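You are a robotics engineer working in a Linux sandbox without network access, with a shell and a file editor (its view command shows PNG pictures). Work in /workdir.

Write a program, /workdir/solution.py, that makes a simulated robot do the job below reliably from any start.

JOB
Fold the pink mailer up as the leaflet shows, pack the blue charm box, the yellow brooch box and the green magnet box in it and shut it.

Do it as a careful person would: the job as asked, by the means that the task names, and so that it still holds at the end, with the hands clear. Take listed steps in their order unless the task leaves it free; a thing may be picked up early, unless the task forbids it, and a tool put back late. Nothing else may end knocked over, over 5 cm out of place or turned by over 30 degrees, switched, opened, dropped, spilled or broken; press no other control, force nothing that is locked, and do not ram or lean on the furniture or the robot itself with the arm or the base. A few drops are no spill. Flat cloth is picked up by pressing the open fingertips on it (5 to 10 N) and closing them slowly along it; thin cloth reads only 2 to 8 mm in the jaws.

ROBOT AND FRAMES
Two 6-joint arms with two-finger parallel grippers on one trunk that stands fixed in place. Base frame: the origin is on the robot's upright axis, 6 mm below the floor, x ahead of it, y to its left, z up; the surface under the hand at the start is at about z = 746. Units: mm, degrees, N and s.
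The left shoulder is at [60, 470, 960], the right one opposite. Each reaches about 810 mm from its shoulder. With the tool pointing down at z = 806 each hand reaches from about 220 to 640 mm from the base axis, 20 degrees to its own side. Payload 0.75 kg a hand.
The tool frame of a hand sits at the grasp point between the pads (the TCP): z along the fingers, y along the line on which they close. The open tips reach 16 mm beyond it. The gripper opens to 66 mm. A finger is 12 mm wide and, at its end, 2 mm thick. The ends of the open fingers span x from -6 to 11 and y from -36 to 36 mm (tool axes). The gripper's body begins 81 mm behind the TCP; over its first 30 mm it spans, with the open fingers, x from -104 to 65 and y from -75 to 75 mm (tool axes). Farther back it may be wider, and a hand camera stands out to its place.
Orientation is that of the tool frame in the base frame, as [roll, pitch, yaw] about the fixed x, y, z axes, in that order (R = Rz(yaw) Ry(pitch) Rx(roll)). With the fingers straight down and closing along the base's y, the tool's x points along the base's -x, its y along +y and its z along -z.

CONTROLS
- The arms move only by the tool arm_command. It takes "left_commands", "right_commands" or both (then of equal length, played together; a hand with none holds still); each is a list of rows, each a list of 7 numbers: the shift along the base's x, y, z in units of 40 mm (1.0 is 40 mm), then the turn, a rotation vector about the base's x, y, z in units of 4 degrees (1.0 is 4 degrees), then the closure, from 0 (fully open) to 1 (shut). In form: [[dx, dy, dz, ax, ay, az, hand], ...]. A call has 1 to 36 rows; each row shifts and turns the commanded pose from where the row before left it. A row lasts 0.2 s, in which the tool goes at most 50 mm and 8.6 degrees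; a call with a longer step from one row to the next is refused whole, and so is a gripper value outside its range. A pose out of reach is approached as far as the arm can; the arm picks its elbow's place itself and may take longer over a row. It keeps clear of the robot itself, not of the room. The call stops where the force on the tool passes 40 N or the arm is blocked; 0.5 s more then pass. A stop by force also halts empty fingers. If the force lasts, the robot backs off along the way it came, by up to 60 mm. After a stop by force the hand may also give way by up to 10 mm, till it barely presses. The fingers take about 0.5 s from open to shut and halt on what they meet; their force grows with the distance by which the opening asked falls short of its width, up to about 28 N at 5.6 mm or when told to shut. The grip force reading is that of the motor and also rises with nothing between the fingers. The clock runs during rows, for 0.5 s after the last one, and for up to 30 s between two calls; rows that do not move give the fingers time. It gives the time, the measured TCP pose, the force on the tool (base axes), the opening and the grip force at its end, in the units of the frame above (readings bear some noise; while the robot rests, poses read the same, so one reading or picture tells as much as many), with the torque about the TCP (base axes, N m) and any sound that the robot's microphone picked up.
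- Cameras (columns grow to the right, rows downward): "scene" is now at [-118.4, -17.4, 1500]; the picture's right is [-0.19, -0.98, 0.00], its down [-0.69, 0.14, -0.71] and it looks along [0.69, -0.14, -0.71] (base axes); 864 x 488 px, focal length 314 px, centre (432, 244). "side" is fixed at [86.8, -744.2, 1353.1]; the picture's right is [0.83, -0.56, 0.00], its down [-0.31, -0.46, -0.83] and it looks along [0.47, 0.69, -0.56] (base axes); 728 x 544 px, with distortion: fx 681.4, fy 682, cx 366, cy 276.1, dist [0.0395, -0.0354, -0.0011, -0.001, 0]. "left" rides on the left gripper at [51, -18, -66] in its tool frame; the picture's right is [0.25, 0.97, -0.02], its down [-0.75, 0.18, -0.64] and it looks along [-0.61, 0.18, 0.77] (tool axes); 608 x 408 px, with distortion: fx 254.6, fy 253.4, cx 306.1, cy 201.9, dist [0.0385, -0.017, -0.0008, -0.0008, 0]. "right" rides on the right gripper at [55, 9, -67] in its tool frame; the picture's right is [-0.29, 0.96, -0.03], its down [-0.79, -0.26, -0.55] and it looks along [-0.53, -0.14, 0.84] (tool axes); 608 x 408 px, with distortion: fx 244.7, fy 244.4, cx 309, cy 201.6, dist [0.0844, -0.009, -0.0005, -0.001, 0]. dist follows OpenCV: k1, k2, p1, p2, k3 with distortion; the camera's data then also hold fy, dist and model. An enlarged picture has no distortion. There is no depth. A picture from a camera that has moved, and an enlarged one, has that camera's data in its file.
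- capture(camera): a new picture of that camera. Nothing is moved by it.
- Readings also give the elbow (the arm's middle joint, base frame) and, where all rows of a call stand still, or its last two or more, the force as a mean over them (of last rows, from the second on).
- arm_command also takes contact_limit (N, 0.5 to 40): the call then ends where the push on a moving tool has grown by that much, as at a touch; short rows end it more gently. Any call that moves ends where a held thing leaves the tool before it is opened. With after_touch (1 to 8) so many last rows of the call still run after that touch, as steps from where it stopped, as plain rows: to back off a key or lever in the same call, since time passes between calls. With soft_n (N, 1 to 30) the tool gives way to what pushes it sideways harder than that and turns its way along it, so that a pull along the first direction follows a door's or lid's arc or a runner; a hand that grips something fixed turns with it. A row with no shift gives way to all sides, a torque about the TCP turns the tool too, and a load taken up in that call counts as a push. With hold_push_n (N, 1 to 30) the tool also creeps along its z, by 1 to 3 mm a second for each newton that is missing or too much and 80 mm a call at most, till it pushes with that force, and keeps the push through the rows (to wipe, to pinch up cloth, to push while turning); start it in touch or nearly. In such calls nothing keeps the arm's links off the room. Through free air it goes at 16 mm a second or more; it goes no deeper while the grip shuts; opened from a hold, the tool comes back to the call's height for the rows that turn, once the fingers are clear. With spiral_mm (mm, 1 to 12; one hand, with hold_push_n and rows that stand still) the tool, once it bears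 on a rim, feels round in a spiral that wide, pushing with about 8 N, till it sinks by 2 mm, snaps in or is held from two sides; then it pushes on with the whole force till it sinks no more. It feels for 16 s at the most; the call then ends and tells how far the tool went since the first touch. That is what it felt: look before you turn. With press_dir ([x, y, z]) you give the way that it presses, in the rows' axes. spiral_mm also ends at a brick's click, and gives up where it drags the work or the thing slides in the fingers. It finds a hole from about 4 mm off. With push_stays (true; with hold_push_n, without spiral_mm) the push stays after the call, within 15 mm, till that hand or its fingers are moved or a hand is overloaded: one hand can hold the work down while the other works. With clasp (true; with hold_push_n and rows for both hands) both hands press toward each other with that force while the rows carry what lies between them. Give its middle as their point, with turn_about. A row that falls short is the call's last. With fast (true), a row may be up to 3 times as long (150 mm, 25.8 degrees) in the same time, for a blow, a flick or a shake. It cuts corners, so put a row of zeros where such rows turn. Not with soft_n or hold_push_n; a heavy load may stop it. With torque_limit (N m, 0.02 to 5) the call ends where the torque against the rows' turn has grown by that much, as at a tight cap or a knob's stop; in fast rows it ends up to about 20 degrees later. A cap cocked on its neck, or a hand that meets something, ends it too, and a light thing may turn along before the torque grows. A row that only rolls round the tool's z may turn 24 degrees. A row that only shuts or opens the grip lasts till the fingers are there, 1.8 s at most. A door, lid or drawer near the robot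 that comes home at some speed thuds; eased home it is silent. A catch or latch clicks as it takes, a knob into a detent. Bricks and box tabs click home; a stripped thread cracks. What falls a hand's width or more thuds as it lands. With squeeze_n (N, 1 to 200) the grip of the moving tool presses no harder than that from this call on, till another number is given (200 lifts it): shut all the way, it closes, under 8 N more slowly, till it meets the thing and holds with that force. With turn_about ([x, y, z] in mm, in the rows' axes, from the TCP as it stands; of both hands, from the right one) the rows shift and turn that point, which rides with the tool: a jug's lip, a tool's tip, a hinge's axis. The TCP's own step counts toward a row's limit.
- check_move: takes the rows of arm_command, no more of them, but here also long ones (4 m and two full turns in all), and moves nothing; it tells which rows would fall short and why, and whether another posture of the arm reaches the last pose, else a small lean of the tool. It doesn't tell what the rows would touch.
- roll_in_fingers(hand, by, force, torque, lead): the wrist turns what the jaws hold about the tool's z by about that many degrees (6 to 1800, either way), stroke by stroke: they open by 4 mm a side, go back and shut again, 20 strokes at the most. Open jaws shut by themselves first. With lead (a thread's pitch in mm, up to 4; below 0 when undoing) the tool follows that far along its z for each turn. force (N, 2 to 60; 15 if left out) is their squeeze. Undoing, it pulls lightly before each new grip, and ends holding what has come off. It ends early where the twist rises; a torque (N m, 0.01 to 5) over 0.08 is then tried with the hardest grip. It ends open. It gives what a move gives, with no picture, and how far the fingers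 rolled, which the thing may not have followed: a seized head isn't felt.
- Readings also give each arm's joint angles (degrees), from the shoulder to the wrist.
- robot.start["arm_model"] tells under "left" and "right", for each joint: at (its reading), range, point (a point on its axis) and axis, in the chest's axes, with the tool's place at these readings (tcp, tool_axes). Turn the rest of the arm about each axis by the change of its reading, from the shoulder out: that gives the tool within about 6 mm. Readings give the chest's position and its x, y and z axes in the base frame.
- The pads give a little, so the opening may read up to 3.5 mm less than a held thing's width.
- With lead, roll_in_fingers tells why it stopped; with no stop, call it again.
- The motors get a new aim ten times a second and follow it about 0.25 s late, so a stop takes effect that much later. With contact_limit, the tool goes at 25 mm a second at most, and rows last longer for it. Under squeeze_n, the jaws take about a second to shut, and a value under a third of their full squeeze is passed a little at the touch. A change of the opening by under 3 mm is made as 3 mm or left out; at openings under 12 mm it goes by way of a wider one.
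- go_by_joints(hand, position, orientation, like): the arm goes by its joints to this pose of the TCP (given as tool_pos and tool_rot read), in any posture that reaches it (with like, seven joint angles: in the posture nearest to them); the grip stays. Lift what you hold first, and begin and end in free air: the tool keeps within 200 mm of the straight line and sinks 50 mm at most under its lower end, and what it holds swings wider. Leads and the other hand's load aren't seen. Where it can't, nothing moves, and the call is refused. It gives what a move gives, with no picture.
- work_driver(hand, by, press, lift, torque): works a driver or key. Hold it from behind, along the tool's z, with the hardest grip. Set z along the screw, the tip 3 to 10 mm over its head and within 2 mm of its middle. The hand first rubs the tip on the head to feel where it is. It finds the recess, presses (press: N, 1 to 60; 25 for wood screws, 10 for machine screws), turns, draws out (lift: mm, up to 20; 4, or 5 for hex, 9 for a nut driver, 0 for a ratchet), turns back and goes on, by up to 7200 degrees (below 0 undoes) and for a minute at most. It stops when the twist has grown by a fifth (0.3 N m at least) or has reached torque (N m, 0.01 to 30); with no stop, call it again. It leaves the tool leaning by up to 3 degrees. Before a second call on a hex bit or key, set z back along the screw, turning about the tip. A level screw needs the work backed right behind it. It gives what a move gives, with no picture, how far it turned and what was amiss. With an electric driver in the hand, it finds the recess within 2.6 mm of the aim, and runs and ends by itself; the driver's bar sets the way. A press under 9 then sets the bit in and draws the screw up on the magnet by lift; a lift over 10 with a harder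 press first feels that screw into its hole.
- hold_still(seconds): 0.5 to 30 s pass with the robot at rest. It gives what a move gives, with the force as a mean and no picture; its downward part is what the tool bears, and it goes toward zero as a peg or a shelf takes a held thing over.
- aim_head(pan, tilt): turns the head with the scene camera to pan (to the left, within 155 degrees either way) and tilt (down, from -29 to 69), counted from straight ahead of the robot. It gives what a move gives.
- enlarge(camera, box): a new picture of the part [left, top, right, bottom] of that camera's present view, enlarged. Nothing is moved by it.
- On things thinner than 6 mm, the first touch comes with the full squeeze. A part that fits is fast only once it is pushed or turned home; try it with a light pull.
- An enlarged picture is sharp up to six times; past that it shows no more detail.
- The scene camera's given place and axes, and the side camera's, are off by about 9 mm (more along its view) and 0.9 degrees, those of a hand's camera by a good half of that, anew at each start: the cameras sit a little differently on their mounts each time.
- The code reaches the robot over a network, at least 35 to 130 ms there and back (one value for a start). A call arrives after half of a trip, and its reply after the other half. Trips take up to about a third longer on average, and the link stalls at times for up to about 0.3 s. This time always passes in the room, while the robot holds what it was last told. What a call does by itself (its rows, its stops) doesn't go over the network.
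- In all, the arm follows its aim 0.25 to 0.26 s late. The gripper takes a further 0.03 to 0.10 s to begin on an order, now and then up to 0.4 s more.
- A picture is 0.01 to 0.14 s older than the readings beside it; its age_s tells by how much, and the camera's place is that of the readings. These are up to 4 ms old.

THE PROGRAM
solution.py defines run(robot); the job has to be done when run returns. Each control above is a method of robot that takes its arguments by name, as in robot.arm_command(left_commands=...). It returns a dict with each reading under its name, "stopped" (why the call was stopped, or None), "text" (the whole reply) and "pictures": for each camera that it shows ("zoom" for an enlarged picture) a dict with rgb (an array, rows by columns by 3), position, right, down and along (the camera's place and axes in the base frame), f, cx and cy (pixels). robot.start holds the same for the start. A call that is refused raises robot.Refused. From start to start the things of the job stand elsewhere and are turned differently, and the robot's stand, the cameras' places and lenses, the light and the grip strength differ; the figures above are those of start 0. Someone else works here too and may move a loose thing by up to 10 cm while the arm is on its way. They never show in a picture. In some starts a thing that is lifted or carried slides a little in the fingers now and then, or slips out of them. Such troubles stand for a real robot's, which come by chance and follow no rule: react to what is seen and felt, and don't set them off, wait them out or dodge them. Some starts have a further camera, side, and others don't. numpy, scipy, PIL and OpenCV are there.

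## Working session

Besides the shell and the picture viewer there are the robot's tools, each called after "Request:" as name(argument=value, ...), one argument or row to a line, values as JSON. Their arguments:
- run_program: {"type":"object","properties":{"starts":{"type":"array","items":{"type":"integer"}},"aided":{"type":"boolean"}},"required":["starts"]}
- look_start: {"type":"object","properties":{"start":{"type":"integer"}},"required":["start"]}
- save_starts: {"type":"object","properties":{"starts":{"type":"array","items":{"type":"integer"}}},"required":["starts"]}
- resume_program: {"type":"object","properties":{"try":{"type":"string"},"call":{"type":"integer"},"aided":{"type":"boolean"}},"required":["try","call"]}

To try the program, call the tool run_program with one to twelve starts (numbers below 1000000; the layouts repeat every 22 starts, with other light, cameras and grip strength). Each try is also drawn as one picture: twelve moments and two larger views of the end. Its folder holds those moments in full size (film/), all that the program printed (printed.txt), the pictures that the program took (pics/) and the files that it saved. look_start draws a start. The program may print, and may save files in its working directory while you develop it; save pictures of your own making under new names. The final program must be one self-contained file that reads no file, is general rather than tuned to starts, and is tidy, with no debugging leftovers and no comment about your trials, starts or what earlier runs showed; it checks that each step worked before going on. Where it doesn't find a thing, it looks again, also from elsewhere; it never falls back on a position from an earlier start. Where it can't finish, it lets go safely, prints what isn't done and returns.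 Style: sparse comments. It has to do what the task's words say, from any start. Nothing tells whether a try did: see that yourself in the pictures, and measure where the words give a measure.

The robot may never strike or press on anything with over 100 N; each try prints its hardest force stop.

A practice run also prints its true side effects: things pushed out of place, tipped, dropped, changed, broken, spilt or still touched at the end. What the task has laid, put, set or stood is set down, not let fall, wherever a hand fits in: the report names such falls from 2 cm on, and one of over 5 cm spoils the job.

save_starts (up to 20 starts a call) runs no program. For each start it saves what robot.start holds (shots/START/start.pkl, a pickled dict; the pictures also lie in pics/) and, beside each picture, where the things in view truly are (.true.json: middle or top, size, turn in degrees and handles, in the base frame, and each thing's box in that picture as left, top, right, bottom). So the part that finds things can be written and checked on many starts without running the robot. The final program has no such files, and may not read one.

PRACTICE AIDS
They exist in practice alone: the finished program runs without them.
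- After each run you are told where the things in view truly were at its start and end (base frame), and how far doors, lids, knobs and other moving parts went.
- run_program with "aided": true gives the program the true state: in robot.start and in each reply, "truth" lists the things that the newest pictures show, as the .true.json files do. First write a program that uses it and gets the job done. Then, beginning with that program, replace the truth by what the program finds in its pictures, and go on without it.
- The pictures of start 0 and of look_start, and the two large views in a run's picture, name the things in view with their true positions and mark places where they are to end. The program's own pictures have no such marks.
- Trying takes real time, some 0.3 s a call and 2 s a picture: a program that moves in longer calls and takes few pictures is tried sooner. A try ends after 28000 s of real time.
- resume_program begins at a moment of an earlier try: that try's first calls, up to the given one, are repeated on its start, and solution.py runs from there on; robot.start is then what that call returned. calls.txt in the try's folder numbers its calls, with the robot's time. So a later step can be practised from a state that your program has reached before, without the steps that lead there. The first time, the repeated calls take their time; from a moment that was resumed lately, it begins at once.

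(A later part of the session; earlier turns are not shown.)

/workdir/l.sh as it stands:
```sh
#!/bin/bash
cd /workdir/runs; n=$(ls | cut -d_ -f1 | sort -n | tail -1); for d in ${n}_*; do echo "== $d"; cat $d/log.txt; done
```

```bash
cd /workdir; ./l.sh; cat src/a_arm.py
```

```text
== 028_start0
   plan l 42@93 42@93 42@93 42@93
120s held (406,-215) y3  t 0 w 65.9 ? tuck Rfe Rbe Rt Ri Rw
   plan r 7@3 7@3 1@3 4@-177 9@-177 14@-177 18@-177 23@-177 28@-177
142s prised (402,-216) y2 B=6 t 0 w 51.7 ? F lid tuck Lw Rfe Ri
147s p (402,-216) y2 B=6 t 0 w 56.7 ? F lid tuck Lw Rfe Ri
   plan r 9@37 9@37 5@86 9@146 15@163 23@169 30@172 38@174 45@175
169s prised (399,-217) y1 B=51 t 0 w 56.3 ? F lid tuck Lw Rfe Ri
174s p (383,-218) y-3 B=13 Lt=3 Li=3 Ro=-10 t 7 w 60.5 ? F lid tuck Lw Rfe Ri
   plan r 5@69 5@69 7@131 14@156 22@163 30@167 38@169 46@170 54@171
198s prised (380,-221) y-4 B=54 t 0 w 56.3 ? F lid tuck Lw Rfe Ri
202s p (361,-221) y-9 B=14 Lo=2 Lt=2 Li=2 Ro=-5 t 7 w 60.3 ? F lid tuck Lw Rfe Ri
   plan r 5@69 5@69 7@128 14@150 22@158 30@161 38@163 46@164 54@165
226s prised (361,-224) y-9 B=63 Rbe=3 t 0 w 58.6 ? F lid tuck Lw Rfe Ri
230s p (361,-224) y-9 B=20 t 0 w 63.6 ? F lid tuck Lw Rfe Rw
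   plan r 7@121 7@121 12@146 19@155 26@159 33@162 40@163 47@164 54@165
254s prised (360,-224) y-10 B=62 t 0 w 57.3 ? F lid tuck Lw Rfe Ri
258s p (341,-222) y-15 B=21 Lo=2 Lt=2 Li=2 Ro=-5 t 6 w 61.3 ? F lid tuck Lw Rfe Ri
CHECKPOINT p 028_start0 call 107 t 258.2 real 202
   plan r 70@-95 63@-98 63@-98 77@-90 84@-80 84@-80 77@-70 70@-53 63@-44 56@-36 49@-26 42@-14 42@-14 49@-13 49@-13 56@-24 56@-24 56@-24 56@-24 63@-22
   ! 62 ['stops so far: 1, the hardest at 40 N', 'stopped in row 6 (right hand): the force on the tool passed its limit at 40 N (the readings are from after the stop); the commanded pose is now the measured one']
"""Folds a roll-end mailer, packs three small boxes in it and shuts it.

Lengths are in mm and angles in degrees. The world frame is the base frame with z = 0 on the table.
"""
from collections import namedtuple

import cv2
import numpy as np
from scipy.optimize import least_squares
from scipy.sparse.csgraph import dijkstra
from scipy.spatial import cKDTree
from scipy.spatial.distance import cdist
from scipy.spatial.transform import Rotation

TABLE = np.array([0.0, 0.0, 742.0])  # first guess only; the cameras measure the true height
X, Y, Z = np.eye(3)


class Trouble(Exception):
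    """A step did not work."""


class OutOfReach(Trouble):
    """A path leaves the arm's range."""


def vec(*values):
    return np.array(values, float)


def unit(v):
    return v / (np.linalg.norm(v, axis=-1, keepdims=True) + 1e-12)


def cs(angle):
    return np.cos(np.radians(angle)), np.sin(np.radians(angle))


def bearing(y, x):
    return np.degrees(np.arctan2(y, x))


def wrap(angle, period=360):
    return (angle + period / 2) % period - period / 2


def about(axis, angle):
    """The rotation about a unit axis, for one angle or an array of them."""
    c, s = cs(np.asarray(angle, float)[..., None, None])
    K = np.array([[0, -axis[2], axis[1]], [axis[2], 0, -axis[0]], [-axis[1], axis[0], 0]])
    return np.eye(3) + s * K + (1 - c) * (K @ K)


def ry(angle):
    return about(Y, angle)


def rz(angle):
    return about(Z, angle)


def turn(rotvec):
    return cv2.Rodrigues(np.radians(np.asarray(rotvec, float)))[0]


def rotvec(R):
    return Rotation.from_matrix(R).as_rotvec(degrees=True)


def apply(frame, points):
    return np.asarray(points, float) @ frame[1].T + frame[0]


def compose(a, b):
    return apply(a, b[0]), a[1] @ b[1]


def invert(frame):
    return -frame[0] @ frame[1], frame[1].T


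# ---------------------------------------------------------------- arms

UPPER_ARM, CRANK, FOREARM, HAND = 305.94, 11.31, 300.0, 199.7
TIP = vec(2.85, 0, 16)  # midway between the fingers' ends, from the TCP
OPEN = 66.0
DOWN = ry(180)
STIFFNESS = vec(130, 190, 260, 45, 55, 30)  # N m / rad
JOINT_LOW = vec(-170, -100, 35, -171, -102, -171)
JOINT_HIGH = vec(170, 67, 160, 171, 123, 171)
Way = namedtuple("Way", "p R gap push", defaults=(None, np.zeros(3)))


def chain(q, side):
    """The TCP's pose, and each joint's axis and place."""
    q = np.moveaxis(q, -1, 0)
    waist = rz(side * q[0])
    shoulder = vec(60, -470 * side, 960) + 0 * waist[..., 0]
    elbow = shoulder + (waist @ ry(q[1] + CRANK))[..., 2] * UPPER_ARM
    fore = waist @ ry(q[1] + q[2]) @ rz(side * q[3])
    wrist = elbow + fore[..., 2] * FOREARM
    R = fore @ ry(q[4]) @ rz(side * q[5])
    axes = [side * waist[..., 2], waist[..., 1], waist[..., 1], side * fore[..., 2], fore[..., 1], side * R[..., 2]]
    places = [shoulder, shoulder, elbow, wrist, wrist, wrist]
    return wrist + R[..., 2] * HAND, R, np.stack(axes, -2), np.stack(places, -2)


def solve_joints(p, R, side, near=None):
    x, y, z = np.moveaxis(p - R[..., 2] * HAND - vec(60, -470 * side, 960), -1, 0)
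    d = np.sqrt(x * x + y * y + z * z)
    heading, slope = bearing(y, x), bearing(np.hypot(x, y), z)
    a, b = (np.degrees(np.arccos(np.clip((m * m + d * d - n * n) / (2 * m * d), -1, 1)))
            for m, n in ((UPPER_ARM, FOREARM), (FOREARM, UPPER_ARM)))
    W = np.moveaxis(ry(-slope - b) @ rz(-heading) @ R, (-2, -1), (0, 1))
    q = np.stack([side * heading, slope - a - CRANK, a + b + CRANK, side * bearing(W[1, 2], W[0, 2]),
                  bearing(np.hypot(W[0, 2], W[1, 2]), W[2, 2]), side * bearing(W[2, 1], -W[2, 0])], -1)
    if near is None:
        return q
    options = [near + wrap(o - near) for o in (q, q * [1, 1, 1, 1, -1, 1] + [0, 0, 0, 180, 0, 180])]
    return min(options, key=lambda o: np.abs(o - near).sum())


def joint_margin(q):
    return np.minimum(q - JOINT_LOW, JOINT_HIGH - q).min(-1)


class Servo:
    """Learns how far the soft joints trail their command, and leads them by that much."""

    def __init__(self, side):
        self.side = side
        # the command's offset (6), the joints' dead bands (6), their sag (5), the band's growth with load
        self.state = np.r_[np.zeros(6), 0.16, 0.65, 0.45, 0.12, 0.2, 0.2, -0.2, -0.12, 0, 0, 0, 0.06]
        self.cov = np.diag(np.r_[4, 4, 6, 1, 1, 1, 0.07, 0.25, 0.15, 0.1, 0.1, 0.1,
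                                 0.08, 0.08, 0.5, 0.5, 1, 0.02] ** 2)

    def terms(self, q, sense):
        """Maps the state to the lead of the TCP's position and orientation."""
        p, R, axes, places = chain(q, self.side)
        J = np.r_[np.radians(np.cross(axes, p - places)).T, axes.T]
        load = np.zeros(6)
        for mass, centre, n in ((0.8, 0.35 * places[1] + 0.65 * places[2], 2), (0.7, places[2:4].mean(0), 3),
                                (0.75, places[3] + R @ [-20, 0, 100], 6)):
            load[:n] -= 0.00981 * mass * np.cross(axes, centre - places)[:n, 2]
        offset = np.eye(6)
        offset[3:, 3:] = R
        return np.c_[offset, J * sense, (J * load)[:, 1:], J[:, 1] * sense[1] * abs(load[1])]

    def command(self, q, sense):
        p, R = chain(q, self.side)[:2]
        lead = self.terms(q, sense) @ self.state
        return p + lead[:3], turn(lead[3:]) @ R

    def give(self, q, push):
        """How far the joints yield when the fingers' ends push with this force."""
        p, R, axes, places = chain(q, self.side)
        return np.degrees(np.cross(axes, p + R @ TIP - places) @ push / 1000 / STIFFNESS)

    def drift(self, mm):
        self.cov[:6, :6] += np.diag([mm ** 2] * 3 + [(mm / 7) ** 2] * 3)

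    def learn(self, q, sense, reached):
        p, R = chain(q, self.side)[:2]
        H = self.terms(q, sense)
        gain = self.cov @ H.T @ np.linalg.inv(H @ self.cov @ H.T + np.diag([0.7, 0.7, 1.0] + [0.06] * 3))
        self.state += gain @ np.r_[p - reached[0], rotvec(R @ reached[1].T)]
        self.cov -= gain @ H @ self.cov


class Arm:
    """One arm. Its poses are those of the point between the fingers' ends, in the world frame."""

    def __init__(self, robot, name):
        self.robot, self.name = robot, name
        self.side = 1 if name == "right" else -1
        self.base = (-TABLE, np.eye(3))
        self.zeros = np.zeros(6)
        self.mount = None
        self.servo = Servo(self.side)
        self.note(robot.start)
        self.goal, self.sense = self.joints.copy(), np.zeros(6)
        self.sent = self.servo.command(self.goal, self.sense)
        self.gap, self.push = OPEN, np.zeros(3)

    def note(self, reply):
        self.reply = reply
        self.reading = (vec(*reply[self.name + "_tool_pos"]),
                        Rotation.from_euler("xyz", reply[self.name + "_tool_rot"], degrees=True).as_matrix())
        self.joints = solve_joints(*self.reading, self.side, np.delete(reply[self.name + "_joint angles"], 2))
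        self.width = reply[self.name + "_grip_width"]

    def forward(self, q):
        p, R = chain(q + self.zeros, self.side)[:2]
        return compose(self.base, (p + R @ TIP, R))

    def inverse(self, p, R, near=None):
        p, R = compose(invert(self.base), (p - R @ TIP, R))
        return solve_joints(p, R, self.side, near) - self.zeros

    @property
    def pose(self):
        return self.forward(self.joints)

    @property
    def aim(self):
        return self.forward(self.goal)

    @property
    def shoulder(self):
        return apply(self.base, vec(60, -470 * self.side, 960))

    def trace(self, path, q):
        """Joint angles, opening and push in small steps along a list of Way."""
        extra = np.r_[self.gap, self.push]
        steps = [np.r_[q, extra]]
        p0, R0 = self.forward(q)
        for p, R, gap, push in path:
            swing, new = rotvec(R @ R0.T), np.r_[extra[0] if gap is None else gap, push]
            n = int(max(np.linalg.norm(p - p0) / 8, np.linalg.norm(swing) / 3)) + 1
            for t in np.arange(1, n + 1) / n:
                q = self.inverse(p0 + (p - p0) * t, turn(swing * t) @ R0, q)
                steps.append(np.r_[q, extra + (new - extra) * t])
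            p0, R0, extra = p, R, new
        return np.array(steps)

    def move(self, path, speed=60, free=False):
        """Follows a path; free says that it ends in the air."""
        steps = self.trace(path, self.goal)
        if joint_margin(steps[1:, :6]).min() < -1.5:
            raise OutOfReach(f"the {self.name} arm cannot follow its path")
        return self.play(steps, speed, free)

    def play(self, steps, speed, free):
        points = np.array([self.forward(s[:6])[0] for s in steps])
        change = np.abs(np.diff(steps, axis=0))
        spans = np.max([np.linalg.norm(np.diff(points, axis=0), axis=1) / speed,
                        change[:, :6].max(axis=1) / min(34.0, 10 + speed / 3),
                        change[:, 6] / 60, change[:, 7:].max(axis=1) / 15], axis=0) + 1e-6
        clock = np.r_[0, np.cumsum(spans)]
        n = int(clock[-1] / 0.2) + 3
        pace = np.minimum(1, np.minimum(np.arange(1, n + 1) / 2, (np.arange(n, 0, -1) - 0.6) / 3))
        rows, last = [], self.goal + self.servo.give(self.goal, self.push)
        for t in np.cumsum(pace) / pace.sum() * clock[-1]:
            step = vec(*(np.interp(t, clock, column) for column in steps.T))
            self.goal, self.push = step[:6], step[7:]
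            gap = 0 if step[6] < 4 else OPEN if step[6] > OPEN - 3.2 else step[6]
            if abs(gap - self.gap) > 3.1:
                self.gap = gap
            q = self.goal + self.servo.give(self.goal, self.push)
            self.sense, last = np.clip(self.sense + (q - last) / 0.06, -1, 1), q
            rows += self.rows_to(*self.servo.command(q, self.sense))
        heard = ""
        for part in np.array_split(rows + [[0.0] * 6 + rows[-1][6:]], len(rows) // 36 + 1):
            heard += self.send(part.tolist())
        if free:
            self.servo.learn(self.goal, self.sense, self.reading)
        return heard

    def rows_to(self, p, R):
        shift, swing = p - self.sent[0], rotvec(R @ self.sent[1].T)
        n = int(max(np.linalg.norm(shift) / 48, np.linalg.norm(swing) / 8.4)) + 1
        self.sent = (p, R)
        return [[*shift / 40 / n, *swing / 4 / n, np.clip(1 - self.gap / OPEN, 0, 1)]] * n

    def send(self, rows, **options):
        self.note(self.robot.arm_command(**{self.name + "_commands": rows}, **options))
        self.servo.drift(0.5)
        if self.reply["stopped"] or "out of reach" in self.reply["text"]:
            self.goal, self.sense, self.push = self.joints.copy(), np.zeros(6), np.zeros(3)
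            self.sent = self.servo.command(self.goal, self.sense)
            self.servo.drift(8)
            raise Trouble(f"the {self.name} arm was stopped: {self.reply['stopped'] or 'out of reach'}")
        return self.reply["text"]

    def grip(self, gap, **options):
        self.gap = gap
        return self.send([[0.0] * 6 + [float(np.clip(1 - gap / OPEN, 0, 1))]] * 2, **options)

    def shift(self, by, speed=60, free=True):
        p, R = self.aim
        return self.move([Way(p + by, R)], speed, free)

    def swing(self, p, R, gap=None, q=None):
        """Goes through free air by the joints, raised where that way would sag."""
        q = self.inverse(p, R) if q is None else q
        if joint_margin(q) < -1.5:
            raise OutOfReach(f"the {self.name} arm cannot reach its aim")
        start = self.aim[0]
        steps = np.linspace(np.r_[self.goal, self.gap, self.push], np.r_[q, self.gap if gap is None else gap, 0, 0, 0], 30)
        for step, on_line in zip(steps[1:], np.linspace(start, p, 30)[1:]):
            for _ in range(4):
                tcp, _, axes, places = chain(step[:6], self.side)
                J = np.radians(np.cross(axes[:3], tcp - places[:3])).T
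                step[:3] += np.linalg.solve(J.T @ J + 0.3 * np.eye(3), J.T @ (on_line - self.forward(step[:6])[0]))
                step[:3] = np.clip(step[:3], JOINT_LOW[:3] - 1.5, JOINT_HIGH[:3] + 1.5)
        self.play(steps, 180, True)

    def park(self):
        self.swing(vec(330, -500 * self.side, 300), DOWN, OPEN)
```

View /workdir/runs/028_start0/film.png

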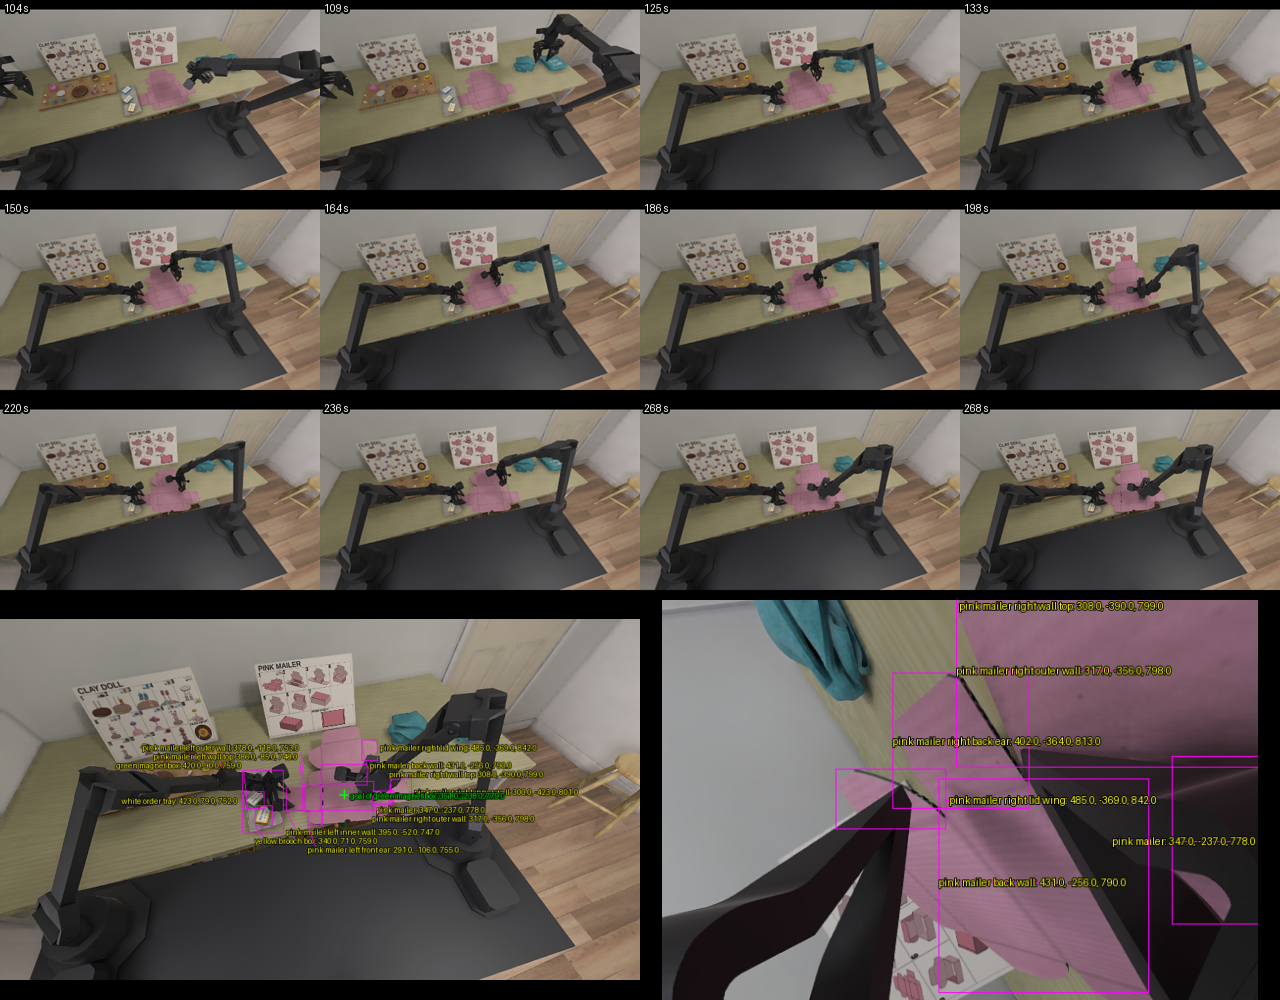

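```bash
cd /workdir; cat src/c_box.py src/d_plan.py src/dbg.py
```

```text
# ---------------------------------------------------------------- the mailer

SIDES = {1: "left", -1: "right"}


class Panel:
    """One panel of the blank. Its crease runs through origin, across the direction out."""

    def __init__(self, parent, origin, out, outline):
        self.parent, self.origin, self.out = parent, vec(*origin, 0), out
        self.axis = np.cross(out, Z)
        hull = cv2.convexHull(np.float32(outline))[:, 0].astype(float)
        self.outline = np.c_[hull, np.zeros(len(hull))]
        self.length = ((self.outline - self.origin) @ out).max()
        grid = np.mgrid[tuple(slice(a + 2, b, 5) for a, b in zip(hull.min(0), hull.max(0)))].reshape(2, -1).T
        inner = [(u, v, 0) for u, v in grid if cv2.pointPolygonTest(np.float32(hull), (u, v), False) > 0]
        rim = [np.linspace(a, b, int(np.linalg.norm(b - a) / 4) + 2)
               for a, b in zip(self.outline, np.roll(self.outline, 1, axis=0))]
        self.cloud = np.concatenate([inner] + rim)


def make_panels():
    """The flat blank: x runs from the middle of its bottom towards the lid, y to the left."""
    def across(*half):
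        return [(u, s * v) for u, v in half for s in SIDES]

    panels = {"bottom": Panel(None, (0, 0), X, across((-56.5, 93.3), (56.5, 93.3))),
              "front wall": Panel("bottom", (-56.5, 0), -X, across((-56.5, 90.5), (-119.5, 90.5))),
              "back wall": Panel("bottom", (56.5, 0), X, across((56.5, 90.5), (119.5, 90.5))),
              "lid": Panel("back wall", (119.5, 0), X, across((119.5, 83), (229.3, 83))),
              "tuck flap": Panel("lid", (229.3, 0), X, across((229.3, 77.5), (269, 77.5), (281, 72.5), (286, 60)))}
    ear = [(60, 89.8), (117.4, 89.8), (115.5, 118), (101.6, 142.6), (64, 142.6)]
    wing = [(123.5, 82), (128, 101.8), (140.6, 116.4), (155.2, 127.8), (168.8, 136.2), (203.8, 136.2), (222.6, 82)]
    for s, side in SIDES.items():
        for name, parent, outline in (
                ("front ear", "front wall", [(-u, v) for u, v in ear]),
                ("back ear", "back wall", ear),
                ("outer wall", "bottom", [(-58, 93.3), (58, 93.3), (58, 156.3), (-58, 156.3)]),
                ("wall top", side + " outer wall", [(-58, 156.3), (58, 156.3), (54, 163.2), (-54, 163.2)]),
                ("inner wall", side + " wall top", [(-53.9, 163.2), (53.9, 163.2), (50.9, 224.3), (-50.9, 224.3)]),
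                ("lid wing", "lid", wing)):
            panels[f"{side} {name}"] = Panel(parent, (0, s * outline[0][1]), s * Y, [(u, s * v) for u, v in outline])
    return panels


PANELS = make_panels()


class Mailer:
    """The mailer's place on the table and the angles of its creases."""

    def __init__(self, place, angles=None):
        self.place = place
        self.angles = {name: 0.0 for name in list(PANELS)[1:]} | (angles or {})
        self.frames = {"bottom": compose(place, (Z * BOARD / 2, np.eye(3)))}

    def __getitem__(self, name):
        return self.angles[name]

    def bent(self, angles):
        return Mailer(self.place, self.angles | angles)

    def moved(self, place):
        return Mailer(place, self.angles)

    def frame(self, name):
        """Takes points of a panel from the flat blank to the world."""
        if name not in self.frames:
            panel = PANELS[name]
            R = about(panel.axis, self[name])
            self.frames[name] = compose(self.frame(panel.parent), (panel.origin - R @ panel.origin, R))
        return self.frames[name]

    def at(self, name, *point):
        return apply(self.frame(name), point)

    def normal(self, name):
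        """The way that a panel's inner face looks."""
        return self.frame(name)[1][:, 2]

    def cloud(self, names=PANELS):
        return np.concatenate([apply(self.frame(name), PANELS[name].cloud) for name in names])

    def corners(self):
        return np.concatenate([apply(self.frame(name), panel.outline) for name, panel in PANELS.items()])

    @property
    def heading(self):
        return bearing(self.place[1][1, 0], self.place[1][0, 0])


# ---------------------------------------------------------------- planning

DECK_FRONT, DECK_TOP = 176, 105
TOO_DEAR = 600
# One moment of a motion: the poses to choose from, and the mailer's shape then.
Key = namedtuple("Key", "p R gap mailer push cost", defaults=(np.zeros(3), 0.0))
ATTITUDES = np.concatenate([
    rz(heading) @ ry(tilt) @ rz(np.arange(0, 360, 30 if tilt else 10)) @ DOWN for tilt in range(0, 101, 7)
    for heading in np.linspace(0, 360, 1 + int(36 * cs(tilt)[1]), endpoint=False)])


def way_of(key, i):
    return Way(np.broadcast_to(key.p, key.R.shape[:2])[i], key.R[i], key.gap, key.push)


def fan(axis, step=6):
    """All hand orientations that close along this axis."""
    z = unit(np.cross(axis, vec(0.3, 0.5, 0.8)))
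    z = unit(axis * axis[2] - Z + 1e-6 * z)
    R = about(axis, np.arange(0, 360, step)) @ np.column_stack([np.cross(axis, z), axis, z])
    return np.concatenate([R, R @ rz(180)])


def hand_balls(gap, side):
    """The hand as balls: centre, radius and the clearance wished for."""
    balls = []
    for back in (7, 13, 20, 28, 37, 47, 59, 73):
        r, y = 0.75 + 0.167 * back, gap / 2 + 1.25 + 0.27 * min(back, 66)
        for x in np.linspace(r - 5.2 - 0.367 * min(back, 68), 5.2 + 0.23 * back - r, 3):
            balls += [(x, s * y, -back, r, back / 7 - 3) for s in (1, -1)]
    balls += [(-3.5, y, -102, 18, 10) for y in range(-60, 61, 20)]
    balls += [(-16, 0, -124, 28, 12), (-60, 0, -133, 26, 12), (-96, 0, -133, 27, 12), (50, 14 * side, -96, 15, 10),
              (0, 0, -170, 36, 15), (0, 0, -212, 38, 15)]
    return np.array(balls)


def arm_balls(arm, q, gap):
    balls = hand_balls(gap, arm.side)
    p, R, _, places = chain(q + arm.zeros, arm.side)
    hand = p[..., None, :] + (balls[:, :3] + TIP) @ np.swapaxes(R, -1, -2)
    t = vec(0.17, 0.34, 0.5)[:, None]
    forearm = places[..., 3:4, :] * (1 - t) + places[..., 2:3, :] * t
    return (apply(arm.base, np.concatenate([hand, forearm], -2)),
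            np.r_[balls[:, 3], 32, 32, 32], np.r_[balls[:, 4], 15, 15, 15])


def awkwardness(q):
    return 0.1 * np.clip(12 - joint_margin(q), 0, None) ** 2 + 0.05 * np.clip(25 - q[..., 4], 0, None) ** 2


class Bench:
    """Both arms and what they have to keep clear of."""

    def __init__(self, robot):
        self.robot = robot
        self.left, self.right = Arm(robot, "left"), Arm(robot, "right")
        self.clutter = np.zeros((0, 3))
        self.mailer = None

    def surroundings(self, arm, mailer):
        other = self.left if arm is self.right else self.right
        centres, radii, _ = arm_balls(other, other.goal, other.gap)
        rays = unit(np.random.default_rng(0).normal(size=(40, 3)))
        skin = (centres[:, None] + (radii[:, None, None] + 6) * rays).reshape(-1, 3)
        return cKDTree(np.concatenate([skin, self.clutter] + ([mailer.cloud()] if mailer else [])))

    def crowding(self, arm, q, gap, tree, least=-9):
        """By how much each ball comes too near to anything."""
        centres, radii, wished = arm_balls(arm, q, gap)
        x, y, z = np.moveaxis(centres, -1, 0)
        room = np.min([tree.query(centres, eps=0.05, distance_upper_bound=55)[0] - BOARD / 2, z + 2,
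                       np.maximum(x - DECK_FRONT - arm.base[0][0], z - DECK_TOP),
                       np.maximum(np.hypot(x - arm.shoulder[0], y - arm.shoulder[1]) - 90, z - 250)], axis=0)
        return np.clip(np.maximum(wished, least) + radii - room, 0, None)

    def rate(self, arm, key):
        q = arm.inverse(key.p, key.R)
        cost = np.where(joint_margin(q) > 0, awkwardness(q) + key.cost, np.inf)
        usable = np.flatnonzero(cost < TOO_DEAR)
        short = self.crowding(arm, q[usable], key.gap, self.surroundings(arm, key.mailer)) ** 2
        cost[usable] += short.max(-1, initial=0) + 0.1 * short.sum(-1)
        return q, cost

    def choose(self, arm, keys):
        """Makes one choice of pose that suits all the keys. Gives a function from a key to its Way."""
        q, costs = map(np.array, zip(*(self.rate(arm, key) for key in keys)))
        motion = (np.diff(q, axis=0) ** 2).sum((0, 2)) / 200 + ((q[0] - arm.goal) ** 2).sum(1) / 5000
        best = (costs.sum(0) + motion).argmin()
        log_plan(arm, keys, [best] * len(keys), costs[:, best])
        if costs[:, best].max() > TOO_DEAR:
            raise OutOfReach(f"the {arm.name} hand has no clear way")
        return lambda key: way_of(key, best)

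    def plan(self, arm, keys):
        """The best pose for each key, with little motion of the joints between them."""
        rated = [self.rate(arm, key) for key in keys]
        shortlists = [np.argsort(cost)[:700] for _, cost in rated]
        total, links, last = np.zeros(1), [], arm.goal[None]
        for (q, cost), shortlist in zip(rated, shortlists):
            totals = cdist(q[shortlist], last, "sqeuclidean") / (200 if links else 5000) + total
            links.append(totals.argmin(1))
            total, last = totals.min(1) + cost[shortlist], q[shortlist]
        picks = [total.argmin()]
        for link in links[:0:-1]:
            picks.insert(0, link[picks[0]])
        picks = [shortlist[i] for shortlist, i in zip(shortlists, picks)]
        costs = [cost[i] for (_, cost), i in zip(rated, picks)]
        log_plan(arm, keys, picks, costs)
        if max(costs) > TOO_DEAR:
            raise OutOfReach(f"the {arm.name} hand has no clear way")
        return list(map(way_of, keys, picks))

    def travel(self, arm, way):
        """Goes by the joints through free air, round whatever is in the way."""
        start, goal = arm.goal, arm.inverse(way.p, way.R)
        gap = arm.gap if way.gap is None else way.gap
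        tree, rng = self.surroundings(arm, self.mailer), np.random.default_rng(0)

        def line(a, b):
            return np.linspace(a, b, int((np.abs(b - a) / [1.2, 1.2, 1.2, 3, 3, 5]).max()) + 2)

        def price(a, b):
            q = line(a, b)
            short = self.crowding(arm, q, max(gap, arm.gap), tree, 14).max(-1)
            return len(q) + (short ** 2).sum() + awkwardness(q).sum() / 10

        nodes = [start, goal]
        if price(start, goal) > len(line(start, goal)) + 40:
            for t in np.resize([0, 1, 0.5, 0, 1, 0.25, 0.75], 120):
                p, R = arm.forward(start + (goal - start) * t)
                q = arm.inverse(p + rng.uniform([-70, -70, 20], [30, 70, 170]) - R[:, 2] * rng.uniform(0, 50), R)
                if len(nodes) < 22 and joint_margin(q) > 2 and price(q, q) < 5:
                    nodes.append(q)
        prices = [[price(a, b) + 5 if j < i else 0 for j, b in enumerate(nodes)] for i, a in enumerate(nodes)]
        before = dijkstra(np.array(prices), directed=False, indices=1, return_predecessors=True)[1]
        steps, i = [], 0
        while i != 1:
            steps.append(line(nodes[i], nodes[before[i]]))
            i = before[i]
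        steps = np.concatenate(steps)
        log_travel(self, arm, steps, gap, tree)
        extra = np.linspace(np.r_[arm.gap, arm.push], vec(gap, 0, 0, 0), len(steps))
        arm.play(np.c_[steps, extra], 180, True)


import pickle, os, time
from PIL import Image
np.set_printoptions(precision=1, suppress=True, linewidth=200)
_T0 = time.time()
def log(*a):
    with open('log.txt', 'a') as f: print(*[round(float(v), 2) if isinstance(v, (float, np.floating)) else v for v in a], file=f)
class Rec:
    def __init__(s, robot): s._r = robot; s.start = robot.start; s.Refused = robot.Refused; s.n = 0; s.T = {}; s.t = 0; s.note(robot.start)
    def note(s, r):
        s.t = r.get('time', s.t)
        for t in r.get('truth') or []: s.T[t['name'].replace('pink mailer ', '')] = dict(t, n=s.n)
    def __getattr__(s, k):
        def f(**kw):
            s.n += 1; r = getattr(s._r, k)(**kw); s.note(r)
            if k == 'arm_command':
                x = [l for l in r['text'].split('\n') if not l.startswith(('time', 'left_', 'left joints allow', 'right_', 'right joints allow', 'chest', 'head'))]
                if x: log('   !', s.n, x)
            return r
        return f
SH = {'front wall': 'F', 'back wall': 'B', 'lid': 'lid', 'tuck flap': 'tuck'}
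for _s in ('left', 'right'):
    for _a, _b in (('front ear', 'fe'), ('back ear', 'be'), ('outer wall', 'o'), ('wall top', 't'), ('inner wall', 'i'), ('lid wing', 'w')): SH[_s + ' ' + _a] = _s[0].upper() + _b
def truth(robot):
    T = robot.T
    if 'pink mailer' not in T: return ''
    m = T['pink mailer']
    return f"M{[int(v) for v in m['centre']]} y{m['yaw']+90:.0f} t{m['tilt']} " + ' '.join(f"{b}={T[a]['now']:.0f}{'' if T[a]['n']==robot.n else '?'}" for a, b in SH.items() if a in T and abs(T[a]['now']) > .5)
class _P(pickle.Pickler):
    def persistent_id(s, o):
        if isinstance(o, Rec): return 'robot'
        if isinstance(o, type) and o.__module__ == Rec.__module__: return o.__name__
def save(robot, name, obj):
    n = robot.n + getattr(Rec, 'base', 0)
    with open(f'{name}.pkl', 'wb') as f: _P(f).dump((n, obj))
    log('CHECKPOINT', name, os.path.basename(os.getcwd()), 'call', n, 't', robot.t, 'real', round(time.time() - _T0))
def restore(robot, path):
    u = pickle.Unpickler(open(f'/workdir/runs/{path}.pkl', 'rb')); u.persistent_load = lambda k: robot if k == 'robot' else globals()[k]
    Rec.base, obj = u.load(); return obj
def snap(robot, side, p, r, tag):
    px = side.project(np.array(p)); k = r * side.focal[0] / np.linalg.norm(p - side.frame[0]); k = np.clip(k, 60, 360); s = vec(k, k * .747) * 2; c = np.clip(px - s / 2, 0, side.size - s)
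    im = robot.enlarge(camera='side', box=[float(v) for v in (*c, *c + s)])['pictures']['zoom']['rgb']
    Image.fromarray(im).save(f's{robot.n:03d}_{tag}.jpg')


Arm.push = np.zeros(3)
def shot(robot, head, p, tag, r=60):
    v = head.zoom([p + r * X, p - r * X, p + r * Y, p - r * Y]); c = v.project(p).astype(int); k = int(r * v.focal[0] / np.linalg.norm(p - v.frame[0]))
    Image.fromarray(np.uint8(v.rgb)).crop((c[0] - k * 1.25, c[1] - k, c[0] + k * 1.25, c[1] + k)).save(f's{robot.n:03d}_{tag}.jpg')


VERB = 1
def log_plan(arm, keys, picks, costs):
    if VERB or max(costs) > 150: log('   plan', arm.name[0], ' '.join(f"{np.degrees(np.arccos(-k.R[i][2, 2])):.0f}@{bearing(-k.R[i][1, 2], -k.R[i][0, 2]):.0f}" + (f":{c:.0f}" if c > 25 else '') for k, i, c in zip(keys, picks, costs)))
def log_travel(b, arm, steps, gap, tree):
    w = b.crowding(arm, steps, gap, tree, 14).max()
    if w > 9: log('   travel short', w)
def show(m):
    return f"({m.place[0][0]:.0f},{m.place[0][1]:.0f}{',z%.0f' % m.place[0][2] if m.place[0][2] > 1 else ''}) y{m.heading:.0f} " + ' '.join(f"{b}={m[a]:.0f}" for a, b in SH.items() if abs(m[a]) > 1.5)
CHUNK = 5
```

```bash
cd /workdir; cat dev/sim.py dev/loc.py; cat b.sh s.sh l.sh
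```

```text
"""Local stand-in: MuJoCo physics with the robot's API (no cameras)."""
import mujoco, numpy as np, cv2
from scipy.spatial import ConvexHull
from scipy.spatial.transform import Rotation
LAY=[(407,-212,3),(328,-200,-7),(372,-267,-18),(404,-231,-14),(352,-175,-17),(306,-220,-10),(410,-276,59),(392,-240,-28),(382,-274,-15),(449,-196,-34),(334,-254,-56),(408,-236,6),(328,-362,15),(353,-433,37),(378,-296,16),(469,-234,-23),(368,-335,6),(333,-138,11),(384,-319,-27),(397,-326,18),(378,-159,-4),(430,-229,-4)]
def f(v): return ' '.join(f'{x/1000:.6f}' for x in np.ravel(v))
class Refused(Exception): pass
class Sim:
    Refused=Refused
    def __init__(s,G,place,angles={},seed=0,err=0,mu=1.0,mut=.35,muc=.4,k=1.0,setk=.39):
        s.G=G; s.rng=np.random.default_rng(seed); s.err=err; s.setk=setk; P=G['PANELS']; meshes=''
        def panel(n,o):
            nonlocal meshes
            p=P[n]; m=n.replace(' ','_'); ol=p.outline-p.origin
            meshes+=f'<mesh name="{m}" vertex="{f(np.r_[ol+[0,0,1.5],ol-[0,0,1.5]])}"/>'
            if p.parent:
                L=np.ptp(ol[np.abs(ol@p.out)<.1]@p.axis); K=.0221e-3*57.3*L*k
                j=f'<joint name="{n}" axis="{f(p.axis*1000)}" stiffness="{K}" damping="{K*.03}" armature="2e-5" range="-100 178"/>'
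            else: j='<freejoint name="free"/>'
            return f'<body name="{n}" pos="{f(p.origin-o)}">{j}<geom name="{n}" type="mesh" mesh="{m}" density="155" friction="{muc}" contype="1" conaffinity="7"/>'+''.join(panel(c,p.origin) for c in P if P[c].parent==n)+'</body>'
        body=panel('bottom',np.zeros(3)); act=eq=''
        for sg in (1,-1):
            c=G['finger_corners'](0,sg,66); c[:4,1]-=sg*.4*np.array([1,1,0,0]); meshes+=f'<mesh name="f{sg}" vertex="{f(np.r_[c,c[4:]-[0,0,22]])}"/>'
        for n,sd in (('left',-1),('right',1)):
            K=G['STIFFNESS']; J=lambda i,ax:f'<joint name="{n}{i}" axis="{ax}" damping="{K[i]*.06}" armature="{K[i]*5e-4}"/><inertial pos="0 0 0" mass=".1" diaginertia="1e-4 1e-4 1e-4"/>'
            ct=f'priority="2" contype="{2 if sd>0 else 4}" conaffinity="{5 if sd>0 else 3}"'
            B=lambda nm,x0,x1,y0,y1,b0,b1:f'<geom name="{n} {nm}" type="box" {ct} friction=".6" pos="{f([(x0+x1)/2,(y0+y1)/2,-(b0+b1)/2])}" size="{f([(x1-x0)/2,(y1-y0)/2,(b1-b0)/2])}"/>'
            hand=B('rail',-21,14,-75,75,90,114)+B('motor',-41,9,-21,21,100,148)+B('mount',-117,-41,-21,21,112,154)+B('cam',40,60,14*sd-10,14*sd+10,86,106)+B('wrist',-30,30,-33,33,150,235)
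            for sg in (1,-1):
                hand+=f'<body gravcomp="1"><joint name="{n}f{sg}" type="slide" axis="0 {sg} 0" damping="100" armature="1" range="0 .033"/><geom name="{n} finger{sg}" type="mesh" mesh="f{sg}" mass=".03" {ct} friction="{mu}"/></body>'
            eq+=f'<joint joint1="{n}f1" joint2="{n}f-1" solref=".004 1" solimp=".99 .999 .001"/>'
            body+=f'<body gravcomp="1" pos="{f([60,-470*sd,218])}">{J(0,f"0 0 {sd}")}<body gravcomp="1">{J(1,"0 1 0")}<body gravcomp="1" pos="{f(G["ry"](G["CRANK"])[:,2]*G["UPPER_ARM"])}">{J(2,"0 1 0")}<body gravcomp="1">{J(3,f"0 0 {sd}")}<geom name="{n} fore" type="box" {ct} pos="0 0 .13" size=".02 .025 .13"/><body gravcomp="1" pos="0 0 .3">{J(4,"0 1 0")}<body gravcomp="1">{J(5,f"0 0 {sd}")}<body gravcomp="1" pos="{f(G["TIP"]+[0,0,G["HAND"]])}"><inertial pos="0 0 -.1" mass=".1" diaginertia="1e-4 1e-4 1e-4"/>{hand}'+'</body>'*7
            act+=''.join(f'<position joint="{n}{i}" kp="{K[i]}"/>' for i in range(6))+f'<position joint="{n}f1" kp="20000" forcerange="-56 56"/>'
        s.m=m=mujoco.MjModel.from_xml_string(f'<mujoco><option timestep=".002" integrator="implicitfast" cone="elliptic" impratio="5"/><default><geom solref=".005 1" solimp=".98 .998 .0005"/></default><asset>{meshes}</asset><worldbody><geom name="table" type="plane" size="2 2 1" priority="1" friction="{mut}" conaffinity="7"/>{body}</worldbody><equality>{eq}</equality><actuator>{act}</actuator></mujoco>')
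        s.d=d=mujoco.MjData(m); s.names=list(P)[1:]; s.jid=np.array([m.joint(n).id for n in s.names]); s.qa=m.jnt_qposadr[s.jid]; s.locked=np.zeros(len(s.qa),bool)
        d.qpos[:7]=[place[0]/1e3,place[1]/1e3,.0015,np.cos(np.radians(place[2]/2)),0,0,np.sin(np.radians(place[2]/2))]
        for n,a in angles.items(): i=s.qa[s.names.index(n)]; d.qpos[i]=m.qpos_spring[i]=np.radians(a)
        s.cmd={}; s.q={}; s.off={}; s.hits={}; s.film=[]; s.every=0; s.heard=''
        for i,(n,sd) in enumerate((('left',-1),('right',1))):
            s.cmd[n]=(np.array([330,-500*sd,1050.]),G['DOWN']); s.q[n]=q=G['solve_joints'](*s.cmd[n],sd); s.off[n]=s.rng.normal(0,err,3)
            for j in range(6): d.joint(f'{n}{j}').qpos=d.ctrl[7*i+j]=np.radians(q[j])
            d.joint(n+'f1').qpos=d.joint(n+'f-1').qpos=d.ctrl[7*i+6]=.033
        s.run(10); s.start=s.reply()
    def run(s,n):
        m,d=s.m,s.d
        for _ in range(n):
            mujoco.mj_step(m,d,10); a=np.degrees(d.qpos[s.qa]); r=np.degrees(m.qpos_spring[s.qa])
            m.qpos_spring[s.qa]=np.radians(np.where(s.locked,90,np.clip(r,a-np.maximum(13,9+s.setk*a),a+np.maximum(14,9-s.setk*a))))
            for sd in ('left','right'):
                i=s.names.index(sd+' outer wall')
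                if not s.locked[i] and abs(a[i]-90)<6 and a[i:i+3].sum()>267: s.locked[i:i+3]=True; m.jnt_stiffness[s.jid[i:i+3]]*=30; m.dof_damping[m.jnt_dofadr[s.jid[i:i+3]]]*=10; m.qpos_spring[s.qa[i:i+3]]=np.pi/2; s.heard+='a click'
            c6=np.zeros(6); now={}
            for i in np.nonzero(d.contact.geom.max(1)>17)[0] if d.ncon else []:
                mujoco.mj_contactForce(m,d,i,c6); k=tuple(sorted(d.contact.geom[i])); now[k]=now.get(k,0)+c6[0]
            for k,v in now.items(): s.hits[k]=max(s.hits.get(k,0),v)
            if s.every and round(d.time/.02)%round(s.every/.02)==0: s.film.append((d.time,d.geom_xpos.copy(),d.geom_xmat.copy(),s.state()))
    def contacts(s):
        o=', '.join(f'{s.m.geom(b).name}>{s.m.geom(a).name} {v:.0f}' for (a,b),v in s.hits.items() if v>.3).replace('right ','R').replace('left ','L').replace('finger','f').replace(' wall',''); s.hits={}; return o
    def state(s):
        d=s.d; R=d.body('bottom').xmat.reshape(3,3).copy()
        return s.G['Mailer']((d.qpos[:3]*1e3-R[:,2]*1.5,R),dict(zip(s.names,np.degrees(d.qpos[s.qa]))))
    def reply(s):
        r={'stopped':None,'text':s.heard,'time':s.d.time,'pictures':{}}; s.heard=''
        for n,sd in (('left',-1),('right',1)):
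            q=np.degrees([s.d.joint(f'{n}{j}').qpos[0] for j in range(6)]); p,R=s.G['chain'](q,sd)[:2]
            r.update({n+'_tool_pos':p-s.off[n],n+'_tool_rot':Rotation.from_matrix(R).as_euler('xyz',degrees=True),n+'_joint angles':np.insert(q,2,0),n+'_grip_width':2000*s.d.joint(n+'f1').qpos[0],n+'_force':np.zeros(3),n+'_finger_force':0})
        return r
    def hold_still(s,seconds): s.run(int(seconds*50)); return s.reply()
    def arm_command(s,left_commands=None,right_commands=None,squeeze_n=None):
        n,i,sd,rows=('left',0,-1,left_commands) if left_commands else ('right',1,1,right_commands); G=s.G; assert len(rows)<=36
        if squeeze_n: s.m.actuator_forcerange[7*i+6]=np.array([-2,2])*min(28,squeeze_n)
        for r in np.array(rows):
            p,R=s.cmd[n]; a=np.exp(-(np.linalg.norm(r[:3])*40+np.linalg.norm(r[3:6])*12)/300); s.off[n]=a*s.off[n]+np.sqrt(1-a*a)*s.rng.normal(0,s.err,3)
            q0=s.q[n]; s.cmd[n]=(p+r[:3]*40,G['turn'](r[3:6]*4)@R); s.q[n]=G['solve_joints'](s.cmd[n][0]+s.off[n],s.cmd[n][1],sd,q0)
            for t in np.arange(1,11)/10:
                s.d.ctrl[7*i:7*i+6]=np.radians(q0+(s.q[n]-q0)*t); s.d.ctrl[7*i+6]+=np.clip(.033*(1-r[6])-(.002 if r[6]>.999 else 0)-s.d.ctrl[7*i+6],-.0013,.0013); s.run(1)
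        for _ in range(20): s.d.ctrl[7*i+6]+=np.clip(.033*(1-r[6])-(.002 if r[6]>.999 else 0)-s.d.ctrl[7*i+6],-.0013,.0013); s.run(1)
        return s.reply()
    def draw(s,fr,az=200,el=25,span=420,W=330,H=270,at=None):
        t,xp,xm,st=fr; m=s.m; G=s.G; C=G['rz'](az)@G['ry'](-el); C=np.column_stack([C[:,1],-C[:,2],-C[:,0]]); c=s.film[0][3].place[0]+[0,0,70] if at is None else at
        im=np.full((H,W,3),225,np.uint8); yy,xx=np.mgrid[:H,:W]; zb=np.full((H,W),1e9); k=W/span
        for g in range(1,m.ngeom):
            if m.geom_type[g]==7: i=m.geom_dataid[g]; V=m.mesh_vert[m.mesh_vertadr[i]:m.mesh_vertadr[i]+m.mesh_vertnum[i]]
            else: V=(np.indices((2,2,2)).reshape(3,-1).T*2-1)*m.geom_size[g]
            Vw=(V@xm[g].reshape(3,3).T+xp[g])*1e3; V=(Vw-c)@C*k+[W/2,H/2,0]; h=ConvexHull(V)
            if g<=17:
                mk=np.zeros((H,W),np.uint8); cv2.fillConvexPoly(mk,cv2.convexHull(np.int32(((Vw*[1,1,0]-c)@C*k)[:,:2]+[W/2,H/2])),1); im[(mk>0)&(zb>1e8)]=190
            col=np.array([255,150+g*37%70,150+g*53%100]) if g<=17 else np.array([90,110,150])
            for tri,e in zip(h.simplices,h.equations):
                if e[2]>-.02: continue
                mk=np.zeros((H,W),np.uint8); cv2.fillConvexPoly(mk,np.int32(V[tri,:2]*16),1,shift=4); i=np.nonzero(mk)
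                z=np.clip(-(e[0]*i[1]+e[1]*i[0]+e[3])/e[2],V[tri,2].min(),V[tri,2].max()); ok=z<zb[i]; i=(i[0][ok],i[1][ok]); zb[i]=z[ok]; im[i]=col*(.62+.38*(C@e[:3])@[-.3,-.5,.81])
        cv2.putText(im,f'{t:.1f}',(3,14),0,.45,(0,0,0)); return im
    def sheet(s,t0=0,t1=1e9,n=8,cols=4,**kw):
        F=[x for x in s.film if t0<=x[0]<=t1]; kw.setdefault('at',F[0][3].place[0]+[0,0,70]); ims=[s.draw(F[int(i)],**kw) for i in np.linspace(0,len(F)-1,n)]
        cv2.imwrite('/workdir/pics/s.png',np.vstack([np.hstack(ims[i:i+cols]) for i in range(0,n,cols)])[...,::-1])
import re,glob,sys,time,pickle
sys.path.insert(0,'/workdir/dev')
for _f in sorted(glob.glob('/workdir/src/[a-z]_*.py'))+['/workdir/src/dbg.py']: exec(compile(open(_f).read(),_f,'exec'))
from sim import Sim,LAY
def log(*a): print(*[round(float(v),1) if isinstance(v,(float,np.floating)) else v for v in a])
Servo.command=lambda s,q,sense: chain(q,s.side)[:2]
Servo.learn=lambda *a: None
Top=globals().get('Job',Folder)
class Loc(Top):
    quiet=False
    def __init__(s,place,angles={},**kw):
        inv={v:k for k,v in SH.items()}
        Bench.__init__(s,Sim(globals(),place,{inv.get(k,k):v for k,v in angles.items()},**kw)); s.robot.every=.4; s.mailer=s.robot.state()
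    def peek(s,tag):
        if not s.quiet: log(f'{s.robot.d.time:.0f}s',tag,show(s.robot.state()),'|',re.sub(r'Lf-?1>Linner \d+,? ?','',s.robot.contacts()))
    def observe(s,tag='',*a,**k):
        s.peek(tag); s.mailer=s.robot.state(); return s.mailer
    def tl(s,t0=0,t1=1e9,k=1):
        for f in [f for f in s.robot.film if t0<=f[0]<=t1][::k]: print(f'     {f[0]:.1f}',show(f[3]))
#!/bin/bash
cd /workdir; cat src/[a-z]_*.py src/dbg.py "$@" > solution.py; python3 -m py_compile solution.py
#!/bin/bash
# contact sheet of the snaps of the last run: s.sh cols width from to [run]
cd /workdir/dev; python3 -c "
from util import *
d='/workdir/runs/$5' if '$5' else last()
f=sorted(glob.glob(d+'/s*.jpg'))[${3:-0}:${4:-99}]
sheet([(255*(np.array(Image.open(i))/255.)**.8).astype('u1') for i in f],'/workdir/pics/s.png',${1:-4},${2:-360},[os.path.basename(i)[1:-4] for i in f])"
#!/bin/bash
cd /workdir/runs; n=$(ls | cut -d_ -f1 | sort -n | tail -1); for d in ${n}_*; do echo "== $d"; cat $d/log.txt; done
```

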